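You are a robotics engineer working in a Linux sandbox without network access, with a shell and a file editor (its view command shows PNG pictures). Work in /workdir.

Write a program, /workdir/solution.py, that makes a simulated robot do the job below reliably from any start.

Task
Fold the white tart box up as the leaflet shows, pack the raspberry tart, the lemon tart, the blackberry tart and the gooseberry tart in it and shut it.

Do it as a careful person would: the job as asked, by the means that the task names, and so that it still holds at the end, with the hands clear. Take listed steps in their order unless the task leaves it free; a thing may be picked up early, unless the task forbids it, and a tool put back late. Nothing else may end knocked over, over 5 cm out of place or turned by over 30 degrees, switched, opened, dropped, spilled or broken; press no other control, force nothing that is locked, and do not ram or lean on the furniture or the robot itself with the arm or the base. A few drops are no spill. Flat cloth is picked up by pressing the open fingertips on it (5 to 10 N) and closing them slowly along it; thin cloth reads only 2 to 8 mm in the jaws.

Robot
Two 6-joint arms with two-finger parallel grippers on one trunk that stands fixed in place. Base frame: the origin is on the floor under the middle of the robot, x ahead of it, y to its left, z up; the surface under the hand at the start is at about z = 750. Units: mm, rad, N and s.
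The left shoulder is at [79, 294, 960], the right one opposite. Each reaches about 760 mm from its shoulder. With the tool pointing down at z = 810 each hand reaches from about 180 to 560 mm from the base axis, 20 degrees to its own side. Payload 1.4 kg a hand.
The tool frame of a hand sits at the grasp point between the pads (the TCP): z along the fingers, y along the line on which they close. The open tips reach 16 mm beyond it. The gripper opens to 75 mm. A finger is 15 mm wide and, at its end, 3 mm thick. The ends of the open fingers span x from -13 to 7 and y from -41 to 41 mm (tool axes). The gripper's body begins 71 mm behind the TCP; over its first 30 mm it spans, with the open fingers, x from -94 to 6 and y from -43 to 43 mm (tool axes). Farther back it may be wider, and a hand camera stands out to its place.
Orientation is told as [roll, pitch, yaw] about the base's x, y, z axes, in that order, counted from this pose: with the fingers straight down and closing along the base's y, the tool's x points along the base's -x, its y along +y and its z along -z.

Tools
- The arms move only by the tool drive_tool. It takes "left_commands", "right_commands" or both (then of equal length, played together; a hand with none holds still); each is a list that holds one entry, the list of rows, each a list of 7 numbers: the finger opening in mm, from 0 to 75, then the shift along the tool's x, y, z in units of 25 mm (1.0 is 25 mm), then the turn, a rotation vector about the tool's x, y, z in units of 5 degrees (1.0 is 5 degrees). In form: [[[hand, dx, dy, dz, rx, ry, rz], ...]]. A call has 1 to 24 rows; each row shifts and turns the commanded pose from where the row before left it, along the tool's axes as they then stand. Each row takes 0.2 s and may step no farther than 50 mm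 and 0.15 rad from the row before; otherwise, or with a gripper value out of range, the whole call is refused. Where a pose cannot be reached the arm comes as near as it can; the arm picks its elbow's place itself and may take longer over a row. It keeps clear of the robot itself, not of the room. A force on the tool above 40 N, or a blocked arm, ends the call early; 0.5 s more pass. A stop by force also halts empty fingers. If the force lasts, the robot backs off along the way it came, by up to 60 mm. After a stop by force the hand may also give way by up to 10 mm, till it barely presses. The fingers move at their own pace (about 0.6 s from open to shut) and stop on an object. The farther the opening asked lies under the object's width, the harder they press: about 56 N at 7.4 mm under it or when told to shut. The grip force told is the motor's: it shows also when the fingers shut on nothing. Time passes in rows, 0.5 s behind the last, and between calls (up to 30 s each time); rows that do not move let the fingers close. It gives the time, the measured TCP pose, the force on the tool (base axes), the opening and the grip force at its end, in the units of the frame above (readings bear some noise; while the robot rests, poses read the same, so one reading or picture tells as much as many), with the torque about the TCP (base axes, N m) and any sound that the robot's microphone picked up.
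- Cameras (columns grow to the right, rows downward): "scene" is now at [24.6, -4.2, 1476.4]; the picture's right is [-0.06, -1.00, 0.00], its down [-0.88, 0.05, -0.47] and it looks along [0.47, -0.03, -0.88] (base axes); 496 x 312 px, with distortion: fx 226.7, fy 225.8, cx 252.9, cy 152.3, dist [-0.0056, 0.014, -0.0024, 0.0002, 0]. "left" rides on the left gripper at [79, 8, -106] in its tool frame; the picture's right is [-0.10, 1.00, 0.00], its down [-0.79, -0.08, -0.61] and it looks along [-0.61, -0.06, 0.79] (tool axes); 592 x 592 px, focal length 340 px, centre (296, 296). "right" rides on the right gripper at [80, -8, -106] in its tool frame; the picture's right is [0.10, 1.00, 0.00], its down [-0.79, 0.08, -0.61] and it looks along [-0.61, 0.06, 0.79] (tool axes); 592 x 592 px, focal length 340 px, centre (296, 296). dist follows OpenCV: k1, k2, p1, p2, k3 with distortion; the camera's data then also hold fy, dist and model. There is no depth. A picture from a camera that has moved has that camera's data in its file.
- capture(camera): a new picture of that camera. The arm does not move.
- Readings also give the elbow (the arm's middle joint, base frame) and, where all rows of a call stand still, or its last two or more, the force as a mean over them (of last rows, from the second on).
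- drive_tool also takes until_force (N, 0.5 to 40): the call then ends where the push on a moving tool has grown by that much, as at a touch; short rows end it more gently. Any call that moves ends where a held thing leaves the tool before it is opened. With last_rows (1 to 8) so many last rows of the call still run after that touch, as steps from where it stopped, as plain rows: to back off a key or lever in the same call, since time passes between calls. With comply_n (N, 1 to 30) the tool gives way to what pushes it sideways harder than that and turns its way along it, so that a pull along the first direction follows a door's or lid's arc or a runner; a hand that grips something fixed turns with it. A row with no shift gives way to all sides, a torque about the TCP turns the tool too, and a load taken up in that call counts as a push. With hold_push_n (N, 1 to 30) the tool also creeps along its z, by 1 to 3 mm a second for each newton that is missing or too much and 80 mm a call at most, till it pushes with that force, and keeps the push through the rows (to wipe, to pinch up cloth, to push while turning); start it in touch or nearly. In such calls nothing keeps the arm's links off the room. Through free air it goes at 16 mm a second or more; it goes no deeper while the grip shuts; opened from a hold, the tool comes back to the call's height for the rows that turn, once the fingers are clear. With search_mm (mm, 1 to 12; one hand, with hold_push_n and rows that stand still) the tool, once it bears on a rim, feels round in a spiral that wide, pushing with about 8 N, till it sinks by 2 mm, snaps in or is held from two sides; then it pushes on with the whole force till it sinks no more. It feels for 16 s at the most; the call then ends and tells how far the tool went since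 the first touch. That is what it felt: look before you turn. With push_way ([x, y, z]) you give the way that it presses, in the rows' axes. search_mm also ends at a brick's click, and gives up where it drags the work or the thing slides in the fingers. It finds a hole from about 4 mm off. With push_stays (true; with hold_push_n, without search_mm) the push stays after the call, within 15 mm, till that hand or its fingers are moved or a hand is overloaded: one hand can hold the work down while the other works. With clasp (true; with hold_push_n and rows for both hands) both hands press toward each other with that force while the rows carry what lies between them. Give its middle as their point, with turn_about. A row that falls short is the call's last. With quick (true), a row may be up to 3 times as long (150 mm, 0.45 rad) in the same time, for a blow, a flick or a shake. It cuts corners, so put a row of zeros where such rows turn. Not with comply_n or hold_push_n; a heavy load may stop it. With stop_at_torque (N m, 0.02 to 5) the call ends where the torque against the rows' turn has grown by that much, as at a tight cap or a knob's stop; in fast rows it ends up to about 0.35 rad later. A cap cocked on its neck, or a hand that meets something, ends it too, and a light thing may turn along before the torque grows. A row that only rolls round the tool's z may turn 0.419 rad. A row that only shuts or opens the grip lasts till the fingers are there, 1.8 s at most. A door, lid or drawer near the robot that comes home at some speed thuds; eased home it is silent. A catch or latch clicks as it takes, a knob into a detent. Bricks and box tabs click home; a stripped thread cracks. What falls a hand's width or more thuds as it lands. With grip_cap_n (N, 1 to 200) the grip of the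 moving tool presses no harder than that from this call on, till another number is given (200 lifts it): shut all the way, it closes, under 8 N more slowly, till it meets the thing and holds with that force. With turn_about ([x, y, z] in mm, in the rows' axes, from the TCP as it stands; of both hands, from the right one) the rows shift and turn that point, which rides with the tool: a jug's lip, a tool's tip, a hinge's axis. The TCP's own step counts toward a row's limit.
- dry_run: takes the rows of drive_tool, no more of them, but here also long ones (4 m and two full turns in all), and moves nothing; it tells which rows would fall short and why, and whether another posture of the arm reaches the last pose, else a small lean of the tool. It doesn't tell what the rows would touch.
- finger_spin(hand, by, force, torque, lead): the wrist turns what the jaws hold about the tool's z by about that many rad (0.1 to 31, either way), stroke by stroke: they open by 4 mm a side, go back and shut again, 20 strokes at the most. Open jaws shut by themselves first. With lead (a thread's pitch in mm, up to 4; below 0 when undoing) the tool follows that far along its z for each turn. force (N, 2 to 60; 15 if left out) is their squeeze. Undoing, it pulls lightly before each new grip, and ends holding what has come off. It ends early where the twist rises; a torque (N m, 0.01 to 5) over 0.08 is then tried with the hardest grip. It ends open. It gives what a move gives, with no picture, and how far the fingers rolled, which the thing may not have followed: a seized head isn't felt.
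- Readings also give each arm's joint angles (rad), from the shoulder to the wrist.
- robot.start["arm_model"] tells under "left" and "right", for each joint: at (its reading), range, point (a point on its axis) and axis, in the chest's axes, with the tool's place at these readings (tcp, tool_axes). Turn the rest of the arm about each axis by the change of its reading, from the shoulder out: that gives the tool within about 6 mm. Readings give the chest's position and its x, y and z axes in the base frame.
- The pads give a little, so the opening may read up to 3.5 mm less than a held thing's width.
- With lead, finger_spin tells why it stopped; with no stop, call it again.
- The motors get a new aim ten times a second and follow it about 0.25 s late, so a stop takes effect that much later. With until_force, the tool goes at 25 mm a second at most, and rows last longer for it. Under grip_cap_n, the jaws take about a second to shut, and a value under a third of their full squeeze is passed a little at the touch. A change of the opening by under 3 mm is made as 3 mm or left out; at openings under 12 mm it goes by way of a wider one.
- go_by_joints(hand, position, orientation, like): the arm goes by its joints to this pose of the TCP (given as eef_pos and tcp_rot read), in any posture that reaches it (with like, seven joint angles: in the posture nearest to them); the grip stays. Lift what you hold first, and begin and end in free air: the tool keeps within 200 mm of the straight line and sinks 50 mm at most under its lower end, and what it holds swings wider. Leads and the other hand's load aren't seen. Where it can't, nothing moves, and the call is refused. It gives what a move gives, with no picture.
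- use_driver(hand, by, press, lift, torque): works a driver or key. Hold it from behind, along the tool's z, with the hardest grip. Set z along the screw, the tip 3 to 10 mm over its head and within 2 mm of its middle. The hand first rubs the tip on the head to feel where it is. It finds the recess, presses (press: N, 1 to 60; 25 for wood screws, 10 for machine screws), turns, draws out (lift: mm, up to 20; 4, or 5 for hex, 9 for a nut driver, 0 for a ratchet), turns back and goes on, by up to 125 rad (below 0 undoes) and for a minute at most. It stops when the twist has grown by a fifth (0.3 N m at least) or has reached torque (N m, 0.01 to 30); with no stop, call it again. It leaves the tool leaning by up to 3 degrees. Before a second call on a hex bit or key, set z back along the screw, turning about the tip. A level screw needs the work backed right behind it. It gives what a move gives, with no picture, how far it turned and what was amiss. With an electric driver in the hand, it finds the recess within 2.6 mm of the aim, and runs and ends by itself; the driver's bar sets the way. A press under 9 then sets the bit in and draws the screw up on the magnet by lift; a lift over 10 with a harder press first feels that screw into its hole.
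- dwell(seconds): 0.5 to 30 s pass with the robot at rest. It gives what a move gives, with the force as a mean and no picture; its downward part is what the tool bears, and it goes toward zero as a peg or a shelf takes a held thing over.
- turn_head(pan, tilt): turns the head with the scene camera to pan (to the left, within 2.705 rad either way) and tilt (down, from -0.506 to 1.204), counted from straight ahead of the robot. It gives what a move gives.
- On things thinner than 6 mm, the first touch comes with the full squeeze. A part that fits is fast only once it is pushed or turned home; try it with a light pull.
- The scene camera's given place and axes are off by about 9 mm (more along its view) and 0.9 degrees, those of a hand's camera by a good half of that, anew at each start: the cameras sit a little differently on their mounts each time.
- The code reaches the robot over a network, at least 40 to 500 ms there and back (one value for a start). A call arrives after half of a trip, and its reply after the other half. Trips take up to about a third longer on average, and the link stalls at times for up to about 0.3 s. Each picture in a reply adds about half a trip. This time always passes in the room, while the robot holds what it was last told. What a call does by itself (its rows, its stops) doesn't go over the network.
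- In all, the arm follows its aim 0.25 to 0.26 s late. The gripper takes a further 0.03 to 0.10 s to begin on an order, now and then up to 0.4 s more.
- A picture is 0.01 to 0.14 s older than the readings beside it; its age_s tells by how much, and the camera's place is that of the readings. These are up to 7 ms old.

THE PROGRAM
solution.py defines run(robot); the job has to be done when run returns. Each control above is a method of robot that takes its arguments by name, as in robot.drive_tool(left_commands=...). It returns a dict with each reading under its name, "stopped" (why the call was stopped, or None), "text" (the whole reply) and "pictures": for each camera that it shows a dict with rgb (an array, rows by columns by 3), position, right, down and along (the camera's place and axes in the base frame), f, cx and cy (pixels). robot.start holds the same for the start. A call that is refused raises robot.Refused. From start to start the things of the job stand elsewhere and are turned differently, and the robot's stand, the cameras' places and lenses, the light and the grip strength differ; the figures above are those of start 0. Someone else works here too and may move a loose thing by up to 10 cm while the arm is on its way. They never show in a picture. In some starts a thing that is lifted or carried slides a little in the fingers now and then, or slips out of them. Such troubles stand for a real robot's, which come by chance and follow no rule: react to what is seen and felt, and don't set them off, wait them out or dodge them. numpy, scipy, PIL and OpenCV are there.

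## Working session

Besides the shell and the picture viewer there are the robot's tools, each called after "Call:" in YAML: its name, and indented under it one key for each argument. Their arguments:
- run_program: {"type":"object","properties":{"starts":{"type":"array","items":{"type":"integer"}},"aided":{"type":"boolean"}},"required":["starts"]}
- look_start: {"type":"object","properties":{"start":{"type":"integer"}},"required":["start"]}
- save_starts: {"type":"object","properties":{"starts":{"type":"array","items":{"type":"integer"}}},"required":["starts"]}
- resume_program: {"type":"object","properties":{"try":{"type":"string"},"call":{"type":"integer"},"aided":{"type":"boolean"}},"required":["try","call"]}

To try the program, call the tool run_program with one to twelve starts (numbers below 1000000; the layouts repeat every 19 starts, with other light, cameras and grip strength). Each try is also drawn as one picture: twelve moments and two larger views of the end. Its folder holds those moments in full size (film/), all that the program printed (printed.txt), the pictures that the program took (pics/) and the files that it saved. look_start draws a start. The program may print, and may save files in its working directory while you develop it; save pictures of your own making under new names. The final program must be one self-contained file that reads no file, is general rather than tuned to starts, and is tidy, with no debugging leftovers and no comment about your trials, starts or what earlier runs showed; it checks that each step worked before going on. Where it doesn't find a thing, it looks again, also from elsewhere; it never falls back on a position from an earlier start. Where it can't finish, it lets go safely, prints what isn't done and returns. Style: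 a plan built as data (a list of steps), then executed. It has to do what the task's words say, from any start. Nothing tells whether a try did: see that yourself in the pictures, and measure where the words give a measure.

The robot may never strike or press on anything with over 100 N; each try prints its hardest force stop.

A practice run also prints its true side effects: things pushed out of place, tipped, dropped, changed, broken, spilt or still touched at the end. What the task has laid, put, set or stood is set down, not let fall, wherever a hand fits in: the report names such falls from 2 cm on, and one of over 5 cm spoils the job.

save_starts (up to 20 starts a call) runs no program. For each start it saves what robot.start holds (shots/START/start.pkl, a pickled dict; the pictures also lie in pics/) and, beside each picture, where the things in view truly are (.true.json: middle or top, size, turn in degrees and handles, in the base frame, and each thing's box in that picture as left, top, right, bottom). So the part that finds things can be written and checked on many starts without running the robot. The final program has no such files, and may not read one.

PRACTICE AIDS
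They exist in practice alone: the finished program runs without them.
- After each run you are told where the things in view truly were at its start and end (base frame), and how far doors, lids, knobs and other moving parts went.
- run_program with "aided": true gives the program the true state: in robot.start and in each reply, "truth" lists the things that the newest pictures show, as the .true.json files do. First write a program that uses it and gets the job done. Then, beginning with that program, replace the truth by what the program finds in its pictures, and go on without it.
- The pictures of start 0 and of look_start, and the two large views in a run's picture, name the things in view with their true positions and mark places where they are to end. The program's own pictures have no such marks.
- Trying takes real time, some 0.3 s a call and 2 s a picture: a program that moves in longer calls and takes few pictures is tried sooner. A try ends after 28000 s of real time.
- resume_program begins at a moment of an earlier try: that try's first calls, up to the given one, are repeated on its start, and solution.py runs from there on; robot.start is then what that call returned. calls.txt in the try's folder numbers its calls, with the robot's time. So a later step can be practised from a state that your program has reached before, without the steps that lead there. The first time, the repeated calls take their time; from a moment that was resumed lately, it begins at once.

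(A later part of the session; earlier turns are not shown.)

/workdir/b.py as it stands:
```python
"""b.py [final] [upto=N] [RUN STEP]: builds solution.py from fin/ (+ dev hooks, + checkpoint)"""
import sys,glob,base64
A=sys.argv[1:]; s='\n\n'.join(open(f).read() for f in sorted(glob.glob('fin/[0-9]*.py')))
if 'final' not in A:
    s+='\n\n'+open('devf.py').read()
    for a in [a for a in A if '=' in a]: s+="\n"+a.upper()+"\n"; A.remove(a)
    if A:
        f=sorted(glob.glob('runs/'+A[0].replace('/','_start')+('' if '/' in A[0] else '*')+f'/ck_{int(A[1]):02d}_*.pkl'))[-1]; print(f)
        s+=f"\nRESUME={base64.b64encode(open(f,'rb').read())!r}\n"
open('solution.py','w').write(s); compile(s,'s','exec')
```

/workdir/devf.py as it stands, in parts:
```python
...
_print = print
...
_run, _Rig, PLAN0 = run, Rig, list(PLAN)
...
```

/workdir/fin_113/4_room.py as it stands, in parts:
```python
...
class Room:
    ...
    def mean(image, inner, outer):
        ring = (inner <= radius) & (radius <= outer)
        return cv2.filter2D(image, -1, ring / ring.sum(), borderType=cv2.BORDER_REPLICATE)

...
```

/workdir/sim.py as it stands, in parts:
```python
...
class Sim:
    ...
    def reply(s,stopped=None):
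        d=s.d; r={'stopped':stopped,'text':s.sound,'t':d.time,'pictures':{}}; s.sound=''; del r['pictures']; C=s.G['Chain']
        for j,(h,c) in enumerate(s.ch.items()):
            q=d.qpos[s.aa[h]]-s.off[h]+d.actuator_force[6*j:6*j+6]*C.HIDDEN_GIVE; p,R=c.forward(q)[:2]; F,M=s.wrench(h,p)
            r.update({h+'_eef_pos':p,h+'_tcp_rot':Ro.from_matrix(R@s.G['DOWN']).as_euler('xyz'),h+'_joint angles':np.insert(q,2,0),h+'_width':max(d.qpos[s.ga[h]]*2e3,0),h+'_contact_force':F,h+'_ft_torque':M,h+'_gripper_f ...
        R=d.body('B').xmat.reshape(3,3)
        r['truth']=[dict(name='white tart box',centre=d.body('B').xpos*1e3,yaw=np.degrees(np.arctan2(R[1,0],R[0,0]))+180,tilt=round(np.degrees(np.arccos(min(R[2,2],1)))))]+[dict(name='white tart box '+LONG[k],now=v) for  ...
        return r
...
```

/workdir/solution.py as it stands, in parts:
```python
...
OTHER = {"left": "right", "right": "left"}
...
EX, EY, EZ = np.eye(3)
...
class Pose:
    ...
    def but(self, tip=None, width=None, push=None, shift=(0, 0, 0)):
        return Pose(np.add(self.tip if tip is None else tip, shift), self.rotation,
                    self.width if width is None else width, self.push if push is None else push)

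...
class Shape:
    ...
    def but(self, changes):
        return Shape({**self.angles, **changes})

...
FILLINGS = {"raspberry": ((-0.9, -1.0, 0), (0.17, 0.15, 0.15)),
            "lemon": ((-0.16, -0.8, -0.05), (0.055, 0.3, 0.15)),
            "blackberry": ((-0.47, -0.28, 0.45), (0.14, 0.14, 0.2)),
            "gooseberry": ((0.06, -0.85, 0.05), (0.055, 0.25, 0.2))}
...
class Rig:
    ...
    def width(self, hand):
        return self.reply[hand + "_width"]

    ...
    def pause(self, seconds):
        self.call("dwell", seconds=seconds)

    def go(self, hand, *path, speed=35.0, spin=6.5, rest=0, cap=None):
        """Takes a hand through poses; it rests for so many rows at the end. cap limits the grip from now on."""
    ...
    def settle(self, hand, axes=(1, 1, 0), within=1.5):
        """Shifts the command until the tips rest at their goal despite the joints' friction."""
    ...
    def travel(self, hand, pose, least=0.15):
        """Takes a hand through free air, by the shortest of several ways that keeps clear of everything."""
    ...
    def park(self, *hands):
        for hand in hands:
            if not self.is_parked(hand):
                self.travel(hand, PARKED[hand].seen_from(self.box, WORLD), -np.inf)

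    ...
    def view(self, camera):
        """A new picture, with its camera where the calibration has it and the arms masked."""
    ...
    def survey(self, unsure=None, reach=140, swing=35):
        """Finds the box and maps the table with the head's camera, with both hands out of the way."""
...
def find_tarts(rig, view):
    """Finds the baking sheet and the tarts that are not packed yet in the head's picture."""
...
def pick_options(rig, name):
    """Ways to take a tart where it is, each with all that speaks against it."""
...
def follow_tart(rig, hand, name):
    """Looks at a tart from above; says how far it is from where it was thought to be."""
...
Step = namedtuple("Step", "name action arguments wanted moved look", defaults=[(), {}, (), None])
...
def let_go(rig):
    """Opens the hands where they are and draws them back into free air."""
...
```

View /workdir/v/a.png

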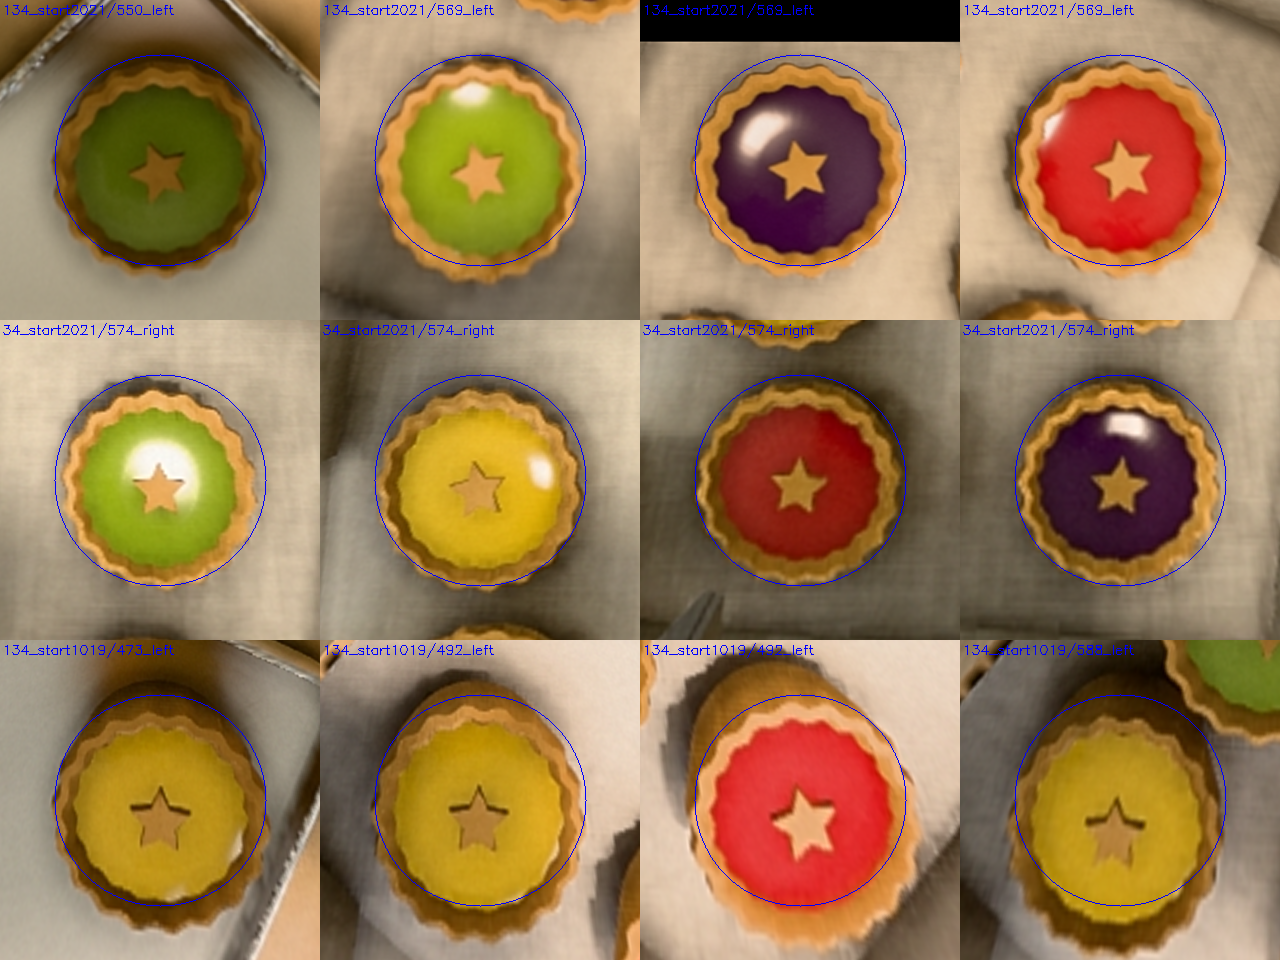

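```bash
cd /workdir
cat > xg.py <<'E'
METHODS = {'A': (2.5, (68, 47)), 'B': (200, (57, 54, 51, 48)), 'C': (200, (59, 56, 53, 50, 47)), 'D': (200, (55, 52, 49))}
def note(*a):
    with open('grip.txt', 'a') as f: _print(*a, file=f)
def wg(rig, hand): return f"{rig.width(hand):.1f}/{rig.reply[hand + '_gripper_force']:.1f}"
def trial(rig, name, m):
    cap, widths = METHODS[m]
    find_tarts(rig, rig.survey())
    options = pick_options(rig, name)
    hand, _, (_, pick), lean = min(options, key=lambda o: o.cost)
    rig.park(OTHER[hand]); rig.travel(hand, pick.but(shift=82 * EZ))
    for height in (50, 24):
        pick = pick.but(shift=follow_tart(rig, hand, name)); rig.go(hand, pick.but(shift=height * EZ), speed=10, rest=1)
    rig.settle(hand, within=3); rig.go(hand, pick, speed=6, rest=1)
    note('#', m, name, hand, lean)
    for k in range(CYCLES):
        s = []
        for w in widths:
            n = DEV['n']
            rig.go(hand, pick.but(width=w), rest=(14 if m == 'A' and w < 50 else 1), cap=cap)
            s.append(('J' if DEV['n'] - n > 1 else '') + wg(rig, hand))
        g = []
        for _ in range(2): rig.pause(0.5); g.append(rig.reply[hand + '_gripper_force'])
        s.append(f"= {rig.width(hand):.1f}/{np.mean(g + [float(s[-1].split('/')[1])]):.1f}")
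        if k in (1, CYCLES - 1):
            held = pick.but(width=widths[-1])
            rig.go(hand, held.but(shift=18 * EZ), speed=7); s.append(f"up {wg(rig, hand)} z{DEV['T'][name]['centre'][2]:.0f}")
            rig.view(hand); s.append(f"z{DEV['T'][name]['centre'][2]:.0f}")
            rig.go(hand, held, speed=4, rest=2)
        note(m, *s)
        rig.go(hand, pick.but(width=74 if m == 'A' else 62), rest=1, cap=200)
    rig.go(hand, pick.but(width=62, shift=50 * EZ), speed=10, rest=1)
    follow_tart(rig, hand, name); note('pic', m, name, DEV['n'])
    rig.go(hand, pick.but(width=62, shift=82 * EZ), speed=10)
CYCLES = 7
def trials(rig):
    k = int(abs(rig.robot.start['left_eef_pos'][0] * 10)); ms = list(METHODS)
    for i, name in enumerate(FILLINGS):
        try: trial(rig, name, ms[(i + k) % len(ms)])
        except Trouble as t: note('trouble', name, t); let_go(rig)
PLAN0[2:] = [Step("trials", trials)]
E
python3 b.py tries=99 && cat xg.py >> solution.py && python3 -c "compile(open('solution.py').read(),'s','exec')"
```

```text
(no output)
```

Call:
run_program:
  starts: [1019,2021,58,76,111,114]
  aided: true

```text
start 1019: the program ran to its end; ended at 446 s after 331 calls; force stops 0; side effects: tart blackberry broken; picture: runs/135_start1019/film.png
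truly, at the start (base frame, mm): white tart box middle [417.0, -142.0, 751.0], turned 159.0 degrees; raspberry tart middle [462.0, 158.0, 763.0], turned 96.0 degrees; white tart box inside top [416.0, -143.0, 753.0], turned 159.0 degrees; lemon tart middle [453.0, 244.0, 763.0], turned 96.0 degrees; blackberry tart middle [376.0, 149.0, 763.0], turned 96.0 degrees; gooseberry tart middle [367.0, 235.0, 763.0], turned 96.0 degrees; white tart box right side middle [313.0, -102.0, 751.0], turned to 0.0 degrees (shut 90.0, open 0.0); white tart box right front ear middle [355.0, 8.0, 751.0], turned to -0.0 degrees (shut 90.0, open 0.0); small baking sheet middle [414.0, 197.0, 755.0], turned 96.0 degrees; white tart box right back ear middle [272.0, -210.0, 751.0], turned to 0.0 degrees (shut 90.0, open 0.0); white tart box front wall middle [459.0, -33.0, 751.0], turned to -0.0 degrees (shut 90.0, open 0.0); white tart box wall top middle [469.0, -7.0, 751.0], turned to -0.0 degrees (shut 90.0, open 0.0); white tart box inner wall middle [478.0, 19.0, 751.0], turned to 0.0 degrees (shut 90.0, open 0.0); white tart box back wall middle [376.0, -250.0, 751.0], turned to -0.0 degrees (shut 90.0, open 0.0); white tart box right lid wing middle [240.0, -321.0, 751.0], turned to 0.0 degrees (shut 90.0, open 0.0); white tart box left side middle [521.0, -181.0, 751.0], turned to 0.0 degrees (shut 90.0, open 0.0)
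truly, at the end (base frame, mm): white tart box middle [417.0, -142.0, 751.0], turned 159.0 degrees; raspberry tart middle [463.0, 162.0, 763.0], turned 93.0 degrees; white tart box inside top [416.0, -143.0, 753.0], turned 159.0 degrees; lemon tart middle [451.0, 246.0, 763.0], turned 95.0 degrees; blackberry tart middle [380.0, 149.0, 763.0], turned 96.0 degrees; gooseberry tart middle [367.0, 236.0, 763.0], turned 91.0 degrees; white tart box right lid wing middle [240.0, -321.0, 751.0], turned to 0.0 degrees (shut 90.0, open 0.0); white tart box lid flap middle [298.0, -453.0, 751.0], turned to 0.0 degrees (shut 90.0, open 0.0); white tart box lid middle [336.0, -354.0, 751.0], turned to 0.0 degrees (shut 90.0, open 0.0); white tart box right back ear middle [272.0, -210.0, 751.0], turned to 0.0 degrees (shut 90.0, open 0.0); white tart box left lid wing middle [429.0, -393.0, 751.0], turned to 0.0 degrees (shut 90.0, open 0.0); white tart box back wall middle [376.0, -250.0, 751.0], turned to -0.0 degrees (shut 90.0, open 0.0); small baking sheet middle [414.0, 197.0, 755.0], turned 96.0 degrees; white tart box left back ear middle [480.0, -289.0, 751.0], turned to 0.0 degrees (shut 90.0, open 0.0); white tart box right side middle [313.0, -102.0, 751.0], turned to 0.0 degrees (shut 90.0, open 0.0); white tart box left side middle [521.0, -181.0, 751.0], turned to 0.0 degrees (shut 90.0, open 0.0)
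truly, parts that move: white tart box right side turns from 90 (shut) to 0 (open) degrees: 0 at the start, 0 to 0 on the way, 0 at the end; white tart box right front ear turns from 90 (shut) to 0 (open) degrees: -0 at the start, -0 to -0 on the way, -0 at the end; white tart box right back ear turns from 90 (shut) to 0 (open) degrees: 0 at the start, 0 to 0 on the way, 0 at the end; white tart box front wall turns from 90 (shut) to 0 (open) degrees: -0 at the start, -0 to -0 on the way, -0 at the end; white tart box wall top turns from 90 (shut) to 0 (open) degrees: -0 at the start, -0 to -0 on the way, -0 at the end; white tart box inner wall turns from 90 (shut) to 0 (open) degrees: 0 at the start, 0 to 0 on the way, 0 at the end; white tart box back wall turns from 90 (shut) to 0 (open) degrees: -0 at the start, -0 to -0 on the way, -0 at the end; white tart box right lid wing turns from 90 (shut) to 0 (open) degrees: 0 at the start, 0 to 0 on the way, 0 at the end
The box is folded, packed and shut.

start 2021: the program ran to its end; ended at 434 s after 339 calls; force stops 0; side effects: tart gooseberry broken; picture: runs/135_start2021/film.png
truly, at the start (base frame, mm): white tart box middle [378.0, -173.0, 751.0], turned -153.0 degrees; raspberry tart middle [341.0, 102.0, 763.0], turned 66.0 degrees; white tart box inside top [379.0, -175.0, 753.0], turned -153.0 degrees; lemon tart middle [376.0, 181.0, 763.0], turned 66.0 degrees; blackberry tart middle [262.0, 137.0, 763.0], turned 66.0 degrees; gooseberry tart middle [297.0, 216.0, 763.0], turned 66.0 degrees; white tart box front wall middle [325.0, -69.0, 751.0], turned to -0.0 degrees (shut 90.0, open 0.0); small baking sheet middle [319.0, 159.0, 755.0], turned 66.0 degrees; white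 tart box wall top middle [313.0, -45.0, 751.0], turned to -0.0 degrees (shut 90.0, open 0.0); white tart box inner wall middle [300.0, -20.0, 751.0], turned to 0.0 degrees (shut 90.0, open 0.0); white tart box right front ear middle [226.0, -119.0, 751.0], turned to -0.0 degrees (shut 90.0, open 0.0); white tart box right side middle [279.0, -223.0, 751.0], turned to 0.0 degrees (shut 90.0, open 0.0); white tart box left front ear middle [424.0, -18.0, 751.0], turned to -0.0 degrees (shut 90.0, open 0.0); white tart box left side middle [477.0, -123.0, 751.0], turned to 0.0 degrees (shut 90.0, open 0.0); white tart box back wall middle [431.0, -277.0, 751.0], turned to -0.0 degrees (shut 90.0, open 0.0); white tart box right back ear middle [332.0, -327.0, 751.0], turned to 0.0 degrees (shut 90.0, open 0.0)
truly, at the end (base frame, mm): white tart box middle [378.0, -173.0, 751.0], turned -153.0 degrees; raspberry tart middle [346.0, 105.0, 763.0], turned 68.0 degrees; white tart box inside top [379.0, -175.0, 753.0], turned -153.0 degrees; lemon tart middle [378.0, 180.0, 763.0], turned 65.0 degrees; blackberry tart middle [263.0, 139.0, 763.0], turned 68.0 degrees; gooseberry tart middle [297.0, 216.0, 763.0], turned 66.0 degrees; white tart box right back ear middle [332.0, -327.0, 751.0], turned to 0.0 degrees (shut 90.0, open 0.0); white tart box right lid wing middle [393.0, -424.0, 751.0], turned to 0.0 degrees (shut 90.0, open 0.0); white tart box right side middle [279.0, -223.0, 751.0], turned to 0.0 degrees (shut 90.0, open 0.0); white tart box back wall middle [431.0, -277.0, 751.0], turned to -0.0 degrees (shut 90.0, open 0.0); white tart box lid middle [481.0, -376.0, 751.0], turned to 0.0 degrees (shut 90.0, open 0.0); small baking sheet middle [319.0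, 159.0, 755.0], turned 66.0 degrees; white tart box right front ear middle [226.0, -119.0, 751.0], turned to -0.0 degrees (shut 90.0, open 0.0); white tart box lid flap middle [530.0, -470.0, 751.0], turned to 0.0 degrees (shut 90.0, open 0.0); white tart box left back ear middle [530.0, -226.0, 751.0], turned to 0.0 degrees (shut 90.0, open 0.0); white tart box front wall middle [325.0, -69.0, 751.0], turned to -0.0 degrees (shut 90.0, open 0.0)
truly, parts that move: white tart box front wall turns from 90 (shut) to 0 (open) degrees: -0 at the start, -0 to -0 on the way, -0 at the end; white tart box wall top turns from 90 (shut) to 0 (open) degrees: -0 at the start, -0 to -0 on the way, -0 at the end; white tart box inner wall turns from 90 (shut) to 0 (open) degrees: 0 at the start, 0 to 0 on the way, 0 at the end; white tart box right front ear turns from 90 (shut) to 0 (open) degrees: -0 at the start, -0 to -0 on the way, -0 at the end; white tart box right side turns from 90 (shut) to 0 (open) degrees: 0 at the start, 0 to 0 on the way, 0 at the end; white tart box left front ear turns from 90 (shut) to 0 (open) degrees: -0 at the start, -0 to -0 on the way, -0 at the end; white tart box left side turns from 90 (shut) to 0 (open) degrees: 0 at the start, 0 to 0 on the way, 0 at the end; white tart box back wall turns from 90 (shut) to 0 (open) degrees: -0 at the start, -0 to -0 on the way, -0 at the end
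The box is folded, packed and shut.

start 58: the program ran to its end; ended at 517 s after 328 calls; force stops 0; side effects: none; picture: runs/135_start58/film.png
truly, at the start (base frame, mm): white tart box middle [386.0, -235.0, 751.0], turned -152.0 degrees; raspberry tart middle [450.0, 44.0, 763.0], turned 65.0 degrees; white tart box inside top [387.0, -237.0, 753.0], turned -152.0 degrees; lemon tart middle [486.0, 122.0, 763.0], turned 65.0 degrees; blackberry tart middle [372.0, 80.0, 763.0], turned 65.0 degrees; gooseberry tart middle [408.0, 158.0, 763.0], turned 65.0 degrees; white tart box front wall middle [331.0, -133.0, 751.0], turned to -0.0 degrees (shut 90.0, open 0.0); white tart box wall top middle [318.0, -108.0, 751.0], turned to -0.0 degrees (shut 90.0, open 0.0); white tart box right side middle [288.0, -288.0, 751.0], turned to 0.0 degrees (shut 90.0, open 0.0); white tart box right front ear middle [233.0, -184.0, 751.0], turned to -0.0 degrees (shut 90.0, open 0.0); white tart box inner wall middle [305.0, -84.0, 751.0], turned to 0.0 degrees (shut 90.0, open 0.0); white tart box left side middle [484.0, -183.0, 751.0], turned to 0.0 degrees (shut 90.0, open 0.0); white tart box left front ear middle [429.0, -79.0, 751.0], turned to -0.0 degrees (shut 90.0, open 0.0); white tart box back wall middle [441.0, -338.0, 751.0], turned to -0.0 degrees (shut 90.0, open 0.0); white tart box right back ear middle [343.0, -390.0, 751.0], turned to 0.0 degrees (shut 90.0, open 0.0); white tart box left back ear middle [539.0, -285.0, 751.0], turned to 0.0 degrees (shut 90.0, open 0.0)
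truly, at the end (base frame, mm): white tart box middle [386.0, -235.0, 751.0], turned -152.0 degrees; raspberry tart middle [447.0, 73.0, 763.0], turned 65.0 degrees; white tart box inside top [387.0, -237.0, 753.0], turned -152.0 degrees; lemon tart middle [488.0, 127.0, 763.0], turned 69.0 degrees; blackberry tart middle [373.0, 81.0, 763.0], turned 61.0 degrees; gooseberry tart middle [407.0, 160.0, 763.0], turned 69.0 degrees; white tart box right back ear middle [343.0, -390.0, 751.0], turned to 0.0 degrees (shut 90.0, open 0.0); white tart box right side middle [288.0, -288.0, 751.0], turned to 0.0 degrees (shut 90.0, open 0.0); white tart box right lid wing middle [406.0, -486.0, 751.0], turned to 0.0 degrees (shut 90.0, open 0.0); white tart box right front ear middle [233.0, -184.0, 751.0], turned to -0.0 degrees (shut 90.0, open 0.0); white tart box back wall middle [441.0, -338.0, 751.0], turned to -0.0 degrees (shut 90.0, open 0.0); white tart box lid middle [494.0, -436.0, 751.0], turned to 0.0 degrees (shut 90.0, open 0.0); white tart box front wall middle [331.0, -133.0, 751.0], turned to -0.0 degrees (shut 90.0, open 0.0); white tart box wall top middle [318.0, -108.0, 751.0], turned to -0.0 degrees (shut 90.0, open 0.0); white tart box inner wall middle [305.0, -84.0, 751.0], turned to 0.0 degrees (shut 90.0, open 0.0); small baking sheet middle [429.0, 102.0, 755.0], turned 65.0 degrees
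truly, parts that move: white tart box front wall turns from 90 (shut) to 0 (open) degrees: -0 at the start, -0 to -0 on the way, -0 at the end; white tart box wall top turns from 90 (shut) to 0 (open) degrees: -0 at the start, -0 to -0 on the way, -0 at the end; white tart box right side turns from 90 (shut) to 0 (open) degrees: 0 at the start, 0 to 0 on the way, 0 at the end; white tart box right front ear turns from 90 (shut) to 0 (open) degrees: -0 at the start, -0 to -0 on the way, -0 at the end; white tart box inner wall turns from 90 (shut) to 0 (open) degrees: 0 at the start, 0 to 0 on the way, 0 at the end; white tart box left side turns from 90 (shut) to 0 (open) degrees: 0 at the start, 0 to 0 on the way, 0 at the end; white tart box left front ear turns from 90 (shut) to 0 (open) degrees: -0 at the start, -0 to -0 on the way, -0 at the end; white tart box back wall turns from 90 (shut) to 0 (open) degrees: -0 at the start, -0 to -0 on the way, -0 at the end
The box is folded, packed and shut.

start 76: the program ran to its end; ended at 496 s after 347 calls; force stops 0; side effects: none; picture: runs/135_start76/film.png
truly, at the start (base frame, mm): white tart box middle [444.0, -156.0, 751.0], turned 166.0 degrees; raspberry tart middle [341.0, 183.0, 763.0], turned -32.0 degrees; white tart box inside top [444.0, -158.0, 753.0], turned 166.0 degrees; lemon tart middle [415.0, 138.0, 763.0], turned -32.0 degrees; blackberry tart middle [386.0, 256.0, 763.0], turned -32.0 degrees; gooseberry tart middle [460.0, 211.0, 763.0], turned -32.0 degrees; white tart box right side middle [336.0, -129.0, 751.0], turned to 0.0 degrees (shut 90.0, open 0.0); white tart box right front ear middle [365.0, -16.0, 751.0], turned to -0.0 degrees (shut 90.0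, open 0.0); white tart box right back ear middle [309.0, -242.0, 751.0], turned to 0.0 degrees (shut 90.0, open 0.0); white tart box front wall middle [472.0, -44.0, 751.0], turned to -0.0 degrees (shut 90.0, open 0.0); white tart box wall top middle [479.0, -17.0, 751.0], turned to -0.0 degrees (shut 90.0, open 0.0); white tart box back wall middle [416.0, -269.0, 751.0], turned to -0.0 degrees (shut 90.0, open 0.0); white tart box inner wall middle [486.0, 10.0, 751.0], turned to 0.0 degrees (shut 90.0, open 0.0); white tart box left side middle [552.0, -183.0, 751.0], turned to 0.0 degrees (shut 90.0, open 0.0); white tart box right lid wing middle [290.0, -356.0, 751.0], turned to 0.0 degrees (shut 90.0, open 0.0); white tart box left front ear middle [580.0, -69.0, 751.0], turned to -0.0 degrees (shut 90.0, open 0.0)
truly, at the end (base frame, mm): white tart box middle [444.0, -156.0, 751.0], turned 166.0 degrees; raspberry tart middle [343.0, 185.0, 763.0], turned -33.0 degrees; white tart box inside top [444.0, -158.0, 753.0], turned 166.0 degrees; lemon tart middle [416.0, 138.0, 763.0], turned -34.0 degrees; blackberry tart middle [387.0, 256.0, 763.0], turned -32.0 degrees; gooseberry tart middle [460.0, 213.0, 763.0], turned -33.0 degrees; white tart box right lid wing middle [290.0, -356.0, 751.0], turned to 0.0 degrees (shut 90.0, open 0.0); white tart box lid flap middle [363.0, -480.0, 751.0], turned to 0.0 degrees (shut 90.0, open 0.0); white tart box lid middle [389.0, -377.0, 751.0], turned to 0.0 degrees (shut 90.0, open 0.0); white tart box right back ear middle [309.0, -242.0, 751.0], turned to 0.0 degrees (shut 90.0, open 0.0); white tart box back wall middle [416.0, -269.0, 751.0], turned to -0.0 degrees (shut 90.0, open 0.0); white tart box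 left lid wing middle [487.0, -405.0, 751.0], turned to 0.0 degrees (shut 90.0, open 0.0); small baking sheet middle [400.0, 197.0, 755.0], turned -32.0 degrees; white tart box right side middle [336.0, -129.0, 751.0], turned to 0.0 degrees (shut 90.0, open 0.0); white tart box left back ear middle [524.0, -296.0, 751.0], turned to 0.0 degrees (shut 90.0, open 0.0); white tart box left side middle [552.0, -183.0, 751.0], turned to 0.0 degrees (shut 90.0, open 0.0)
truly, parts that move: white tart box right side turns from 90 (shut) to 0 (open) degrees: 0 at the start, 0 to 0 on the way, 0 at the end; white tart box right front ear turns from 90 (shut) to 0 (open) degrees: -0 at the start, -0 to -0 on the way, -0 at the end; white tart box right back ear turns from 90 (shut) to 0 (open) degrees: 0 at the start, 0 to 0 on the way, 0 at the end; white tart box front wall turns from 90 (shut) to 0 (open) degrees: -0 at the start, -0 to -0 on the way, -0 at the end; white tart box wall top turns from 90 (shut) to 0 (open) degrees: -0 at the start, -0 to -0 on the way, -0 at the end; white tart box back wall turns from 90 (shut) to 0 (open) degrees: -0 at the start, -0 to -0 on the way, -0 at the end; white tart box inner wall turns from 90 (shut) to 0 (open) degrees: 0 at the start, 0 to 0 on the way, 0 at the end; white tart box left side turns from 90 (shut) to 0 (open) degrees: 0 at the start, 0 to 0 on the way, 0 at the end
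The box is folded, packed and shut.

start 111: the program ran to its end; ended at 493 s after 328 calls; force stops 0; side effects: none; picture: runs/135_start111/film.png
truly, at the start (base frame, mm): white tart box middle [296.0, -219.0, 751.0], turned 164.0 degrees; raspberry tart middle [491.0, 167.0, 763.0], turned -167.0 degrees; white tart box inside top [296.0, -220.0, 753.0], turned 164.0 degrees; lemon tart middle [407.0, 148.0, 763.0], turned -167.0 degrees; blackberry tart middle [511.0, 84.0, 763.0], turned -167.0 degrees; gooseberry tart middle [427.0, 64.0, 763.0], turned -167.0 degrees; white tart box front wall middle [327.0, -107.0, 751.0], turned to -0.0 degrees (shut 90.0, open 0.0); white tart box wall top middle [335.0, -80.0, 751.0], turned to -0.0 degrees (shut 90.0, open 0.0); white tart box inner wall middle [342.0, -53.0, 751.0], turned to 0.0 degrees (shut 90.0, open 0.0); white tart box right front ear middle [221.0, -76.0, 751.0], turned to -0.0 degrees (shut 90.0, open 0.0); white tart box left front ear middle [435.0, -135.0, 751.0], turned to -0.0 degrees (shut 90.0, open 0.0); white tart box right side middle [189.0, -189.0, 751.0], turned to 0.0 degrees (shut 90.0, open 0.0); white tart box left side middle [403.0, -248.0, 751.0], turned to 0.0 degrees (shut 90.0, open 0.0); white tart box back wall middle [265.0, -331.0, 751.0], turned to -0.0 degrees (shut 90.0, open 0.0); small baking sheet middle [459.0, 116.0, 755.0], turned -167.0 degrees; white tart box left back ear middle [372.0, -360.0, 751.0], turned to 0.0 degrees (shut 90.0, open 0.0)
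truly, at the end (base frame, mm): white tart box middle [296.0, -219.0, 751.0], turned 164.0 degrees; raspberry tart middle [494.0, 169.0, 763.0], turned -165.0 degrees; white tart box inside top [296.0, -220.0, 753.0], turned 164.0 degrees; lemon tart middle [408.0, 150.0, 763.0], turned -167.0 degrees; blackberry tart middle [494.0, 111.0, 763.0], turned -169.0 degrees; gooseberry tart middle [428.0, 63.0, 763.0], turned -169.0 degrees; white tart box lid middle [235.0, -438.0, 751.0], turned to 0.0 degrees (shut 90.0, open 0.0); white tart box back wall middle [265.0, -331.0, 751.0], turned to -0.0 degrees (shut 90.0, open 0.0); white tart box right lid wing middle [137.0, -414.0, 751.0], turned to 0.0 degrees (shut 90.0, open 0.0); white tart box left lid wing middle [332.0, -468.0, 751.0], turned to 0.0 degrees (shut 90.0, open 0.0); white tart box right back ear middle [158.0, -301.0, 751.0], turned to 0.0 degrees (shut 90.0, open 0.0); white tart box lid flap middle [207.0, -540.0, 751.0], turned to 0.0 degrees (shut 90.0, open 0.0); white tart box left back ear middle [372.0, -360.0, 751.0], turned to 0.0 degrees (shut 90.0, open 0.0); white tart box right side middle [189.0, -189.0, 751.0], turned to 0.0 degrees (shut 90.0, open 0.0); white tart box left side middle [403.0, -248.0, 751.0], turned to 0.0 degrees (shut 90.0, open 0.0); white tart box front wall middle [327.0, -107.0, 751.0], turned to -0.0 degrees (shut 90.0, open 0.0)
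truly, parts that move: white tart box front wall turns from 90 (shut) to 0 (open) degrees: -0 at the start, -0 to -0 on the way, -0 at the end; white tart box wall top turns from 90 (shut) to 0 (open) degrees: -0 at the start, -0 to -0 on the way, -0 at the end; white tart box inner wall turns from 90 (shut) to 0 (open) degrees: 0 at the start, 0 to 0 on the way, 0 at the end; white tart box right front ear turns from 90 (shut) to 0 (open) degrees: -0 at the start, -0 to -0 on the way, -0 at the end; white tart box left front ear turns from 90 (shut) to 0 (open) degrees: -0 at the start, -0 to -0 on the way, -0 at the end; white tart box right side turns from 90 (shut) to 0 (open) degrees: 0 at the start, 0 to 0 on the way, 0 at the end; white tart box left side turns from 90 (shut) to 0 (open) degrees: 0 at the start, 0 to 0 on the way, 0 at the end; white tart box back wall turns from 90 (shut) to 0 (open) degrees: -0 at the start, -0 to -0 on the way, -0 at the end
The box is folded, packed and shut.

start 114: the program ran to its end; ended at 440 s after 327 calls; force stops 0; side effects: none; picture: runs/135_start114/film.png
truly, at the start (base frame, mm): white tart box middle [444.0, -156.0, 751.0], turned 166.0 degrees; raspberry tart middle [341.0, 183.0, 763.0], turned -32.0 degrees; white tart box inside top [444.0, -158.0, 753.0], turned 166.0 degrees; lemon tart middle [415.0, 138.0, 763.0], turned -32.0 degrees; blackberry tart middle [386.0, 256.0, 763.0], turned -32.0 degrees; gooseberry tart middle [460.0, 211.0, 763.0], turned -32.0 degrees; white tart box right side middle [336.0, -129.0, 751.0], turned to 0.0 degrees (shut 90.0, open 0.0); white tart box right front ear middle [365.0, -16.0, 751.0], turned to -0.0 degrees (shut 90.0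, open 0.0); small baking sheet middle [401.0, 197.0, 755.0], turned -32.0 degrees; white tart box right back ear middle [309.0, -242.0, 751.0], turned to 0.0 degrees (shut 90.0, open 0.0); white tart box front wall middle [472.0, -44.0, 751.0], turned to -0.0 degrees (shut 90.0, open 0.0); white tart box wall top middle [479.0, -17.0, 751.0], turned to -0.0 degrees (shut 90.0, open 0.0); white tart box inner wall middle [486.0, 10.0, 751.0], turned to 0.0 degrees (shut 90.0, open 0.0); white tart box back wall middle [416.0, -269.0, 751.0], turned to -0.0 degrees (shut 90.0, open 0.0); white tart box right lid wing middle [290.0, -356.0, 751.0], turned to 0.0 degrees (shut 90.0, open 0.0); white tart box left side middle [552.0, -183.0, 751.0], turned to 0.0 degrees (shut 90.0, open 0.0)
truly, at the end (base frame, mm): white tart box middle [444.0, -156.0, 751.0], turned 166.0 degrees; raspberry tart middle [346.0, 185.0, 763.0], turned -34.0 degrees; white tart box inside top [444.0, -158.0, 753.0], turned 166.0 degrees; lemon tart middle [417.0, 140.0, 763.0], turned -34.0 degrees; blackberry tart middle [386.0, 256.0, 763.0], turned -33.0 degrees; gooseberry tart middle [460.0, 213.0, 763.0], turned -32.0 degrees; white tart box right lid wing middle [290.0, -356.0, 751.0], turned to 0.0 degrees (shut 90.0, open 0.0); white tart box lid middle [389.0, -377.0, 751.0], turned to 0.0 degrees (shut 90.0, open 0.0); white tart box lid flap middle [363.0, -480.0, 751.0], turned to 0.0 degrees (shut 90.0, open 0.0); white tart box right back ear middle [309.0, -242.0, 751.0], turned to 0.0 degrees (shut 90.0, open 0.0); white tart box back wall middle [416.0, -269.0, 751.0], turned to -0.0 degrees (shut 90.0, open 0.0); white tart box left lid wing middle [487.0, -405.0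, 751.0], turned to 0.0 degrees (shut 90.0, open 0.0); small baking sheet middle [400.0, 197.0, 755.0], turned -32.0 degrees; white tart box right side middle [336.0, -129.0, 751.0], turned to 0.0 degrees (shut 90.0, open 0.0); white tart box left back ear middle [524.0, -296.0, 751.0], turned to 0.0 degrees (shut 90.0, open 0.0); white tart box left side middle [552.0, -183.0, 751.0], turned to 0.0 degrees (shut 90.0, open 0.0)
truly, parts that move: white tart box right side turns from 90 (shut) to 0 (open) degrees: 0 at the start, 0 to 0 on the way, 0 at the end; white tart box right front ear turns from 90 (shut) to 0 (open) degrees: -0 at the start, -0 to -0 on the way, -0 at the end; white tart box right back ear turns from 90 (shut) to 0 (open) degrees: 0 at the start, 0 to 0 on the way, 0 at the end; white tart box front wall turns from 90 (shut) to 0 (open) degrees: -0 at the start, -0 to -0 on the way, -0 at the end; white tart box wall top turns from 90 (shut) to 0 (open) degrees: -0 at the start, -0 to -0 on the way, -0 at the end; white tart box inner wall turns from 90 (shut) to 0 (open) degrees: 0 at the start, 0 to 0 on the way, 0 at the end; white tart box back wall turns from 90 (shut) to 0 (open) degrees: -0 at the start, -0 to -0 on the way, -0 at the end; white tart box right lid wing turns from 90 (shut) to 0 (open) degrees: 0 at the start, 0 to 0 on the way, 0 at the end
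The box is folded, packed and shut.
```

```bash
cd /workdir; for f in runs/135_*/grip.txt; do echo "=== $f"; cat $f; done | cut -c1-110 | head -130
```

```text
=== runs/135_start1019/grip.txt
# A raspberry left 0
A 68.1/0.0 J46.5/2.6 = 46.5/2.5
A 66.6/0.1 J47.1/2.4 = 47.1/2.3 up 47.1/1.9 z779 z779
A 67.2/0.0 J46.2/2.6 = 46.2/2.7
A 67.2/0.1 47.7/1.6 = 47.7/1.8
A 66.6/0.1 J47.1/2.4 = 47.1/2.5
A 67.2/0.0 J46.2/2.9 = 46.2/2.7
A 68.1/0.1 J45.9/3.1 = 45.9/3.0 up 45.9/2.9 z780 z780
pic A raspberry 95
# B lemon left 0
B 57.0/0.0 54.0/0.1 49.5/1.5 46.8/2.6 = 46.8/2.5
B 57.0/0.0 54.0/0.1 J49.5/1.2 48.3/1.0 = 48.3/0.9 up 48.3/0.3 z779 z779
B 57.3/0.0 54.3/0.1 51.3/0.0 J46.8/1.1 = 46.8/1.2
B 56.7/0.0 53.7/0.0 50.7/0.0 J46.8/1.4 = 46.8/1.1
B 56.7/0.1 53.7/0.1 50.7/0.1 J48.3/1.8 = 48.3/1.1
B 57.3/0.0 54.3/0.1 51.3/0.1 J46.5/1.2 = 46.5/1.1
B 57.3/0.0 54.3/0.0 51.3/0.1 J46.8/0.8 = 46.8/0.6 up 46.8/1.3 z779 z779
pic B lemon 173
# C blackberry left 0
C 58.8/0.1 55.8/0.0 52.8/0.7 50.4/0.8 47.1/2.6 = 47.1/2.2
C 59.1/0.0 56.1/0.0 53.1/0.1 J49.2/1.4 46.8/0.4 = 46.8/0.8 up 46.8/0.7 z779 z780
C 58.8/0.1 55.8/0.0 52.8/0.1 49.8/0.1 J45.6/1.7 = 45.6/1.8
C 59.4/0.0 56.4/0.0 53.4/0.1 50.4/0.1 J45.6/2.9 = 45.6/2.0
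C 59.4/0.1 56.4/0.0 53.4/0.0 50.4/0.0 J45.9/0.9 = 45.9/1.2
C 58.8/0.1 55.8/0.1 52.8/0.0 49.8/0.2 J47.1/0.1 = 47.1/0.5
C 59.1/0.0 56.1/0.0 53.1/0.1 50.1/0.1 J45.6/1.6 = 45.6/1.6 up 45.6/1.8 z780 z780
pic C blackberry 258
# D gooseberry left 0
D 54.6/0.0 51.6/0.8 49.2/1.2 = 49.2/0.8
D 55.2/0.1 52.2/0.1 J47.7/1.5 = 47.7/1.3 up 47.7/1.2 z780 z781
D 54.9/0.2 51.9/0.1 J47.4/1.5 = 47.4/1.5
D 55.2/0.1 52.2/0.0 J47.7/1.5 = 47.7/1.4
D 54.6/0.1 51.6/0.1 J48.0/1.3 = 48.0/1.7
D 54.9/0.1 51.9/0.2 J47.4/1.1 = 47.4/1.3
D 55.5/0.1 52.5/0.0 J47.7/1.8 = 47.7/1.6 up 47.7/1.1 z780 z781
pic D gooseberry 329
=== runs/135_start111/grip.txt
# A raspberry left 0
A 66.1/0.0 47.6/1.8 = 47.6/1.6
A 67.5/0.0 J46.2/2.4 = 46.2/2.5 up 46.2/2.3 z781 z781
A 67.2/0.1 47.6/1.8 = 47.6/1.8
A 66.5/0.0 J46.9/1.3 = 46.9/1.6
A 66.8/0.0 47.2/1.6 = 47.2/1.4
A 68.2/0.0 J46.2/2.2 = 46.2/2.2
A 67.2/0.2 J45.8/2.8 = 45.8/2.8 up 45.8/2.4 z778 z779
pic A raspberry 93
# B lemon left 0
B 57.0/0.0 53.9/0.1 J50.8/1.0 46.2/2.4 = 46.2/2.3
B 57.4/0.1 54.2/0.0 J49.3/0.9 46.9/2.0 = 46.9/2.1 up 46.9/2.1 z778 z778
B 57.0/0.0 53.9/0.0 J49.7/1.1 46.9/1.4 = 46.9/1.7
B 57.0/0.1 53.9/0.1 J49.7/1.9 46.9/2.1 = 46.9/2.2
B 56.7/0.0 53.9/0.1 J51.1/0.3 47.9/0.8 = 47.9/1.0
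B 57.0/0.1 53.9/0.1 51.1/0.0 J46.5/1.3 = 46.5/1.4
B 56.7/0.1 53.5/0.0 50.8/0.9 47.2/0.9 = 47.2/1.1 up 47.2/0.9 z780 z781
pic B lemon 171
# C blackberry left 0
C 59.1/0.1 56.0/0.0 52.8/0.1 J48.6/0.5 45.8/1.9 = 45.8/2.1
C 58.8/0.1 56.0/0.1 52.8/0.1 J48.6/1.1 46.2/2.3 = 46.2/2.4 up 46.2/2.2 z777 z777
C 59.1/0.0 56.0/0.0 53.2/0.1 48.6/1.3 46.2/1.7 = 46.2/1.9
C 59.1/0.0 56.3/0.1 53.2/0.0 J48.6/1.4 45.8/2.5 = 45.8/2.2
C 59.1/0.0 56.0/0.0 52.8/0.1 J48.6/0.7 46.2/2.4 = 46.2/2.2
C 59.1/0.0 56.0/0.1 53.2/0.0 J48.6/1.5 45.8/1.4 = 45.8/1.8
C 59.1/0.0 56.0/0.1 52.8/0.0 48.6/1.6 46.2/1.8 = 46.2/1.7 up 46.2/1.8 z779 z779
pic C blackberry 254
# D gooseberry right 0
D 54.9/0.1 52.8/0.2 J47.9/1.3 = 47.9/1.5
D 54.9/0.0 52.5/0.0 49.3/0.8 = 49.3/0.9 up 49.3/1.0 z777 z777
D 55.3/0.1 49.7/0.7 J47.6/1.5 = 47.6/1.4
D 54.6/0.0 J51.8/0.3 49.3/11.5 = 49.0/4.3
D 54.9/0.0 52.1/0.0 J47.9/3.3 = 47.6/2.0
D 54.6/0.2 51.8/0.1 J47.9/1.5 = 47.9/1.2
D 54.9/0.0 51.8/0.0 J47.6/1.0 = 47.6/0.7 up 47.6/1.4 z777 z777
pic D gooseberry 325
=== runs/135_start114/grip.txt
# B raspberry left 0
B 57.0/0.1 53.9/0.0 J49.7/1.8 47.1/2.7 = 47.1/2.4
B 57.2/0.1 54.1/0.1 J49.5/0.5 47.1/3.0 = 47.1/2.4 up 47.1/2.5 z780 z780
B 57.0/0.0 53.9/0.1 51.0/0.6 J46.6/2.3 = 46.6/2.6
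B 56.8/0.1 53.7/0.2 J50.8/1.1 J47.3/2.7 = 47.3/2.2
B 57.2/0.0 54.3/0.1 J49.5/1.3 47.5/0.2 = 47.7/0.5
B 56.8/0.1 53.7/0.0 50.6/0.1 J48.0/0.9 = 47.7/0.8
B 56.8/0.0 53.9/0.1 50.8/0.2 J48.0/0.5 = 48.0/0.6 up 48.0/1.2 z781 z781
pic B raspberry 113
# C lemon left 0
C 59.0/0.0 56.1/0.0 53.0/0.2 J50.2/1.0 J47.3/0.9 = 47.3/1.4
C 59.2/0.0 56.1/0.0 53.2/0.1 48.0/0.7 J47.3/1.5 = 47.1/1.7 up 47.1/1.3 z780 z780
C 59.2/0.1 56.1/0.0 53.0/0.0 49.9/0.7 47.3/1.3 = 47.3/1.2
C 59.4/0.1 56.3/0.1 53.2/0.0 50.6/1.1 J45.8/1.9 = 45.8/1.8
C 58.7/0.1 55.9/0.2 52.8/0.1 49.9/0.1 47.5/1.5 = 47.5/1.1
C 59.4/0.0 56.5/0.0 53.5/0.1 47.3/4.1 J45.3/2.1 = 45.3/2.1
C 59.4/0.1 56.3/0.0 53.5/0.1 50.6/0.1 J46.0/2.9 = 45.8/2.2 up 45.8/1.5 z781 z781
pic C lemon 198
# D blackberry left 0
D 54.8/0.1 51.9/0.5 47.3/2.3 = 47.3/2.5
D 55.2/0.2 49.9/1.3 49.1/0.6 = 49.1/1.1 up 49.1/0.8 z780 z780
D 55.0/0.1 52.1/0.1 J49.3/1.1 = 49.3/1.0
D 55.2/0.0 52.4/0.0 J47.7/1.8 = 47.7/1.5
D 54.8/0.1 51.7/0.1 J48.8/1.1 = 48.8/1.0
D 54.8/0.0 51.7/0.1 J48.2/1.3 = 48.2/1.2
D 55.2/0.1 52.1/0.1 J48.0/2.4 = 47.7/1.5 up 47.7/1.4 z781 z781
pic D blackberry 267
# A gooseberry left 0
A 67.8/0.0 48.2/1.7 = 48.2/1.7
A 67.1/0.1 47.5/2.2 = 47.7/2.1 up 47.5/1.7 z780 z780
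A 66.7/0.0 48.2/1.8 = 48.2/1.7
A 67.1/0.0 J47.5/2.1 = 47.5/2.0
A 67.5/0.0 48.0/1.5 = 48.0/1.8
A 66.9/0.1 J47.5/1.9 = 47.5/1.8
A 66.7/0.2 J47.3/1.7 = 47.1/2.0 up 47.1/2.3 z779 z779
pic A gooseberry 325
=== runs/135_start2021/grip.txt
# B raspberry left 0
B 57.0/0.0 53.9/0.1 51.1/0.8 J47.4/1.9 = 47.4/1.8
B 57.4/0.0 54.2/0.2 49.0/1.0 J48.0/2.2 = 48.0/2.0 up 48.0/2.1 z779 z780
B 57.0/0.0 53.9/0.0 51.1/0.7 J47.4/1.5 = 47.4/1.5
B 57.4/0.1 54.2/0.1 49.0/0.9 48.0/1.3 = 48.0/1.0
B 57.4/0.1 54.2/0.1 J50.8/0.1 J47.7/1.5 = 47.7/1.4
B 56.7/0.2 53.9/0.0 50.8/0.4 J47.1/1.6 = 47.1/1.7
B 57.4/0.2 54.2/0.2 52.1/0.0 48.4/2.0 = 48.4/1.8 up 48.4/1.9 z779 z779
pic B raspberry 111
# C lemon left 0
C 58.9/0.1 56.1/0.1 53.0/0.0 J50.2/1.1 J46.5/2.6 = 46.5/2.6
C 58.6/0.1 55.5/0.1 52.7/0.2 J49.9/1.0 J46.2/2.9 = 46.2/2.8 up 46.2/2.5 z779 z780
C 59.2/0.0 56.1/0.1 53.3/0.0 J48.4/1.5 47.1/1.8 = 47.1/1.5
C 59.2/0.1 56.1/0.1 53.0/0.0 50.2/0.6 J46.5/0.6 = 46.5/1.3
C 59.5/0.1 56.4/0.0 53.6/0.1 47.7/1.0 46.8/1.4 = 46.8/1.6
C 58.9/0.0 55.8/0.0 53.0/0.1 49.9/0.7 J46.2/1.5 = 46.2/1.3
C 59.2/0.1 56.4/0.1 53.3/0.0 50.5/0.7 J46.8/0.9 = 46.8/1.1 up 46.8/1.8 z781 z781
pic C lemon 200
```

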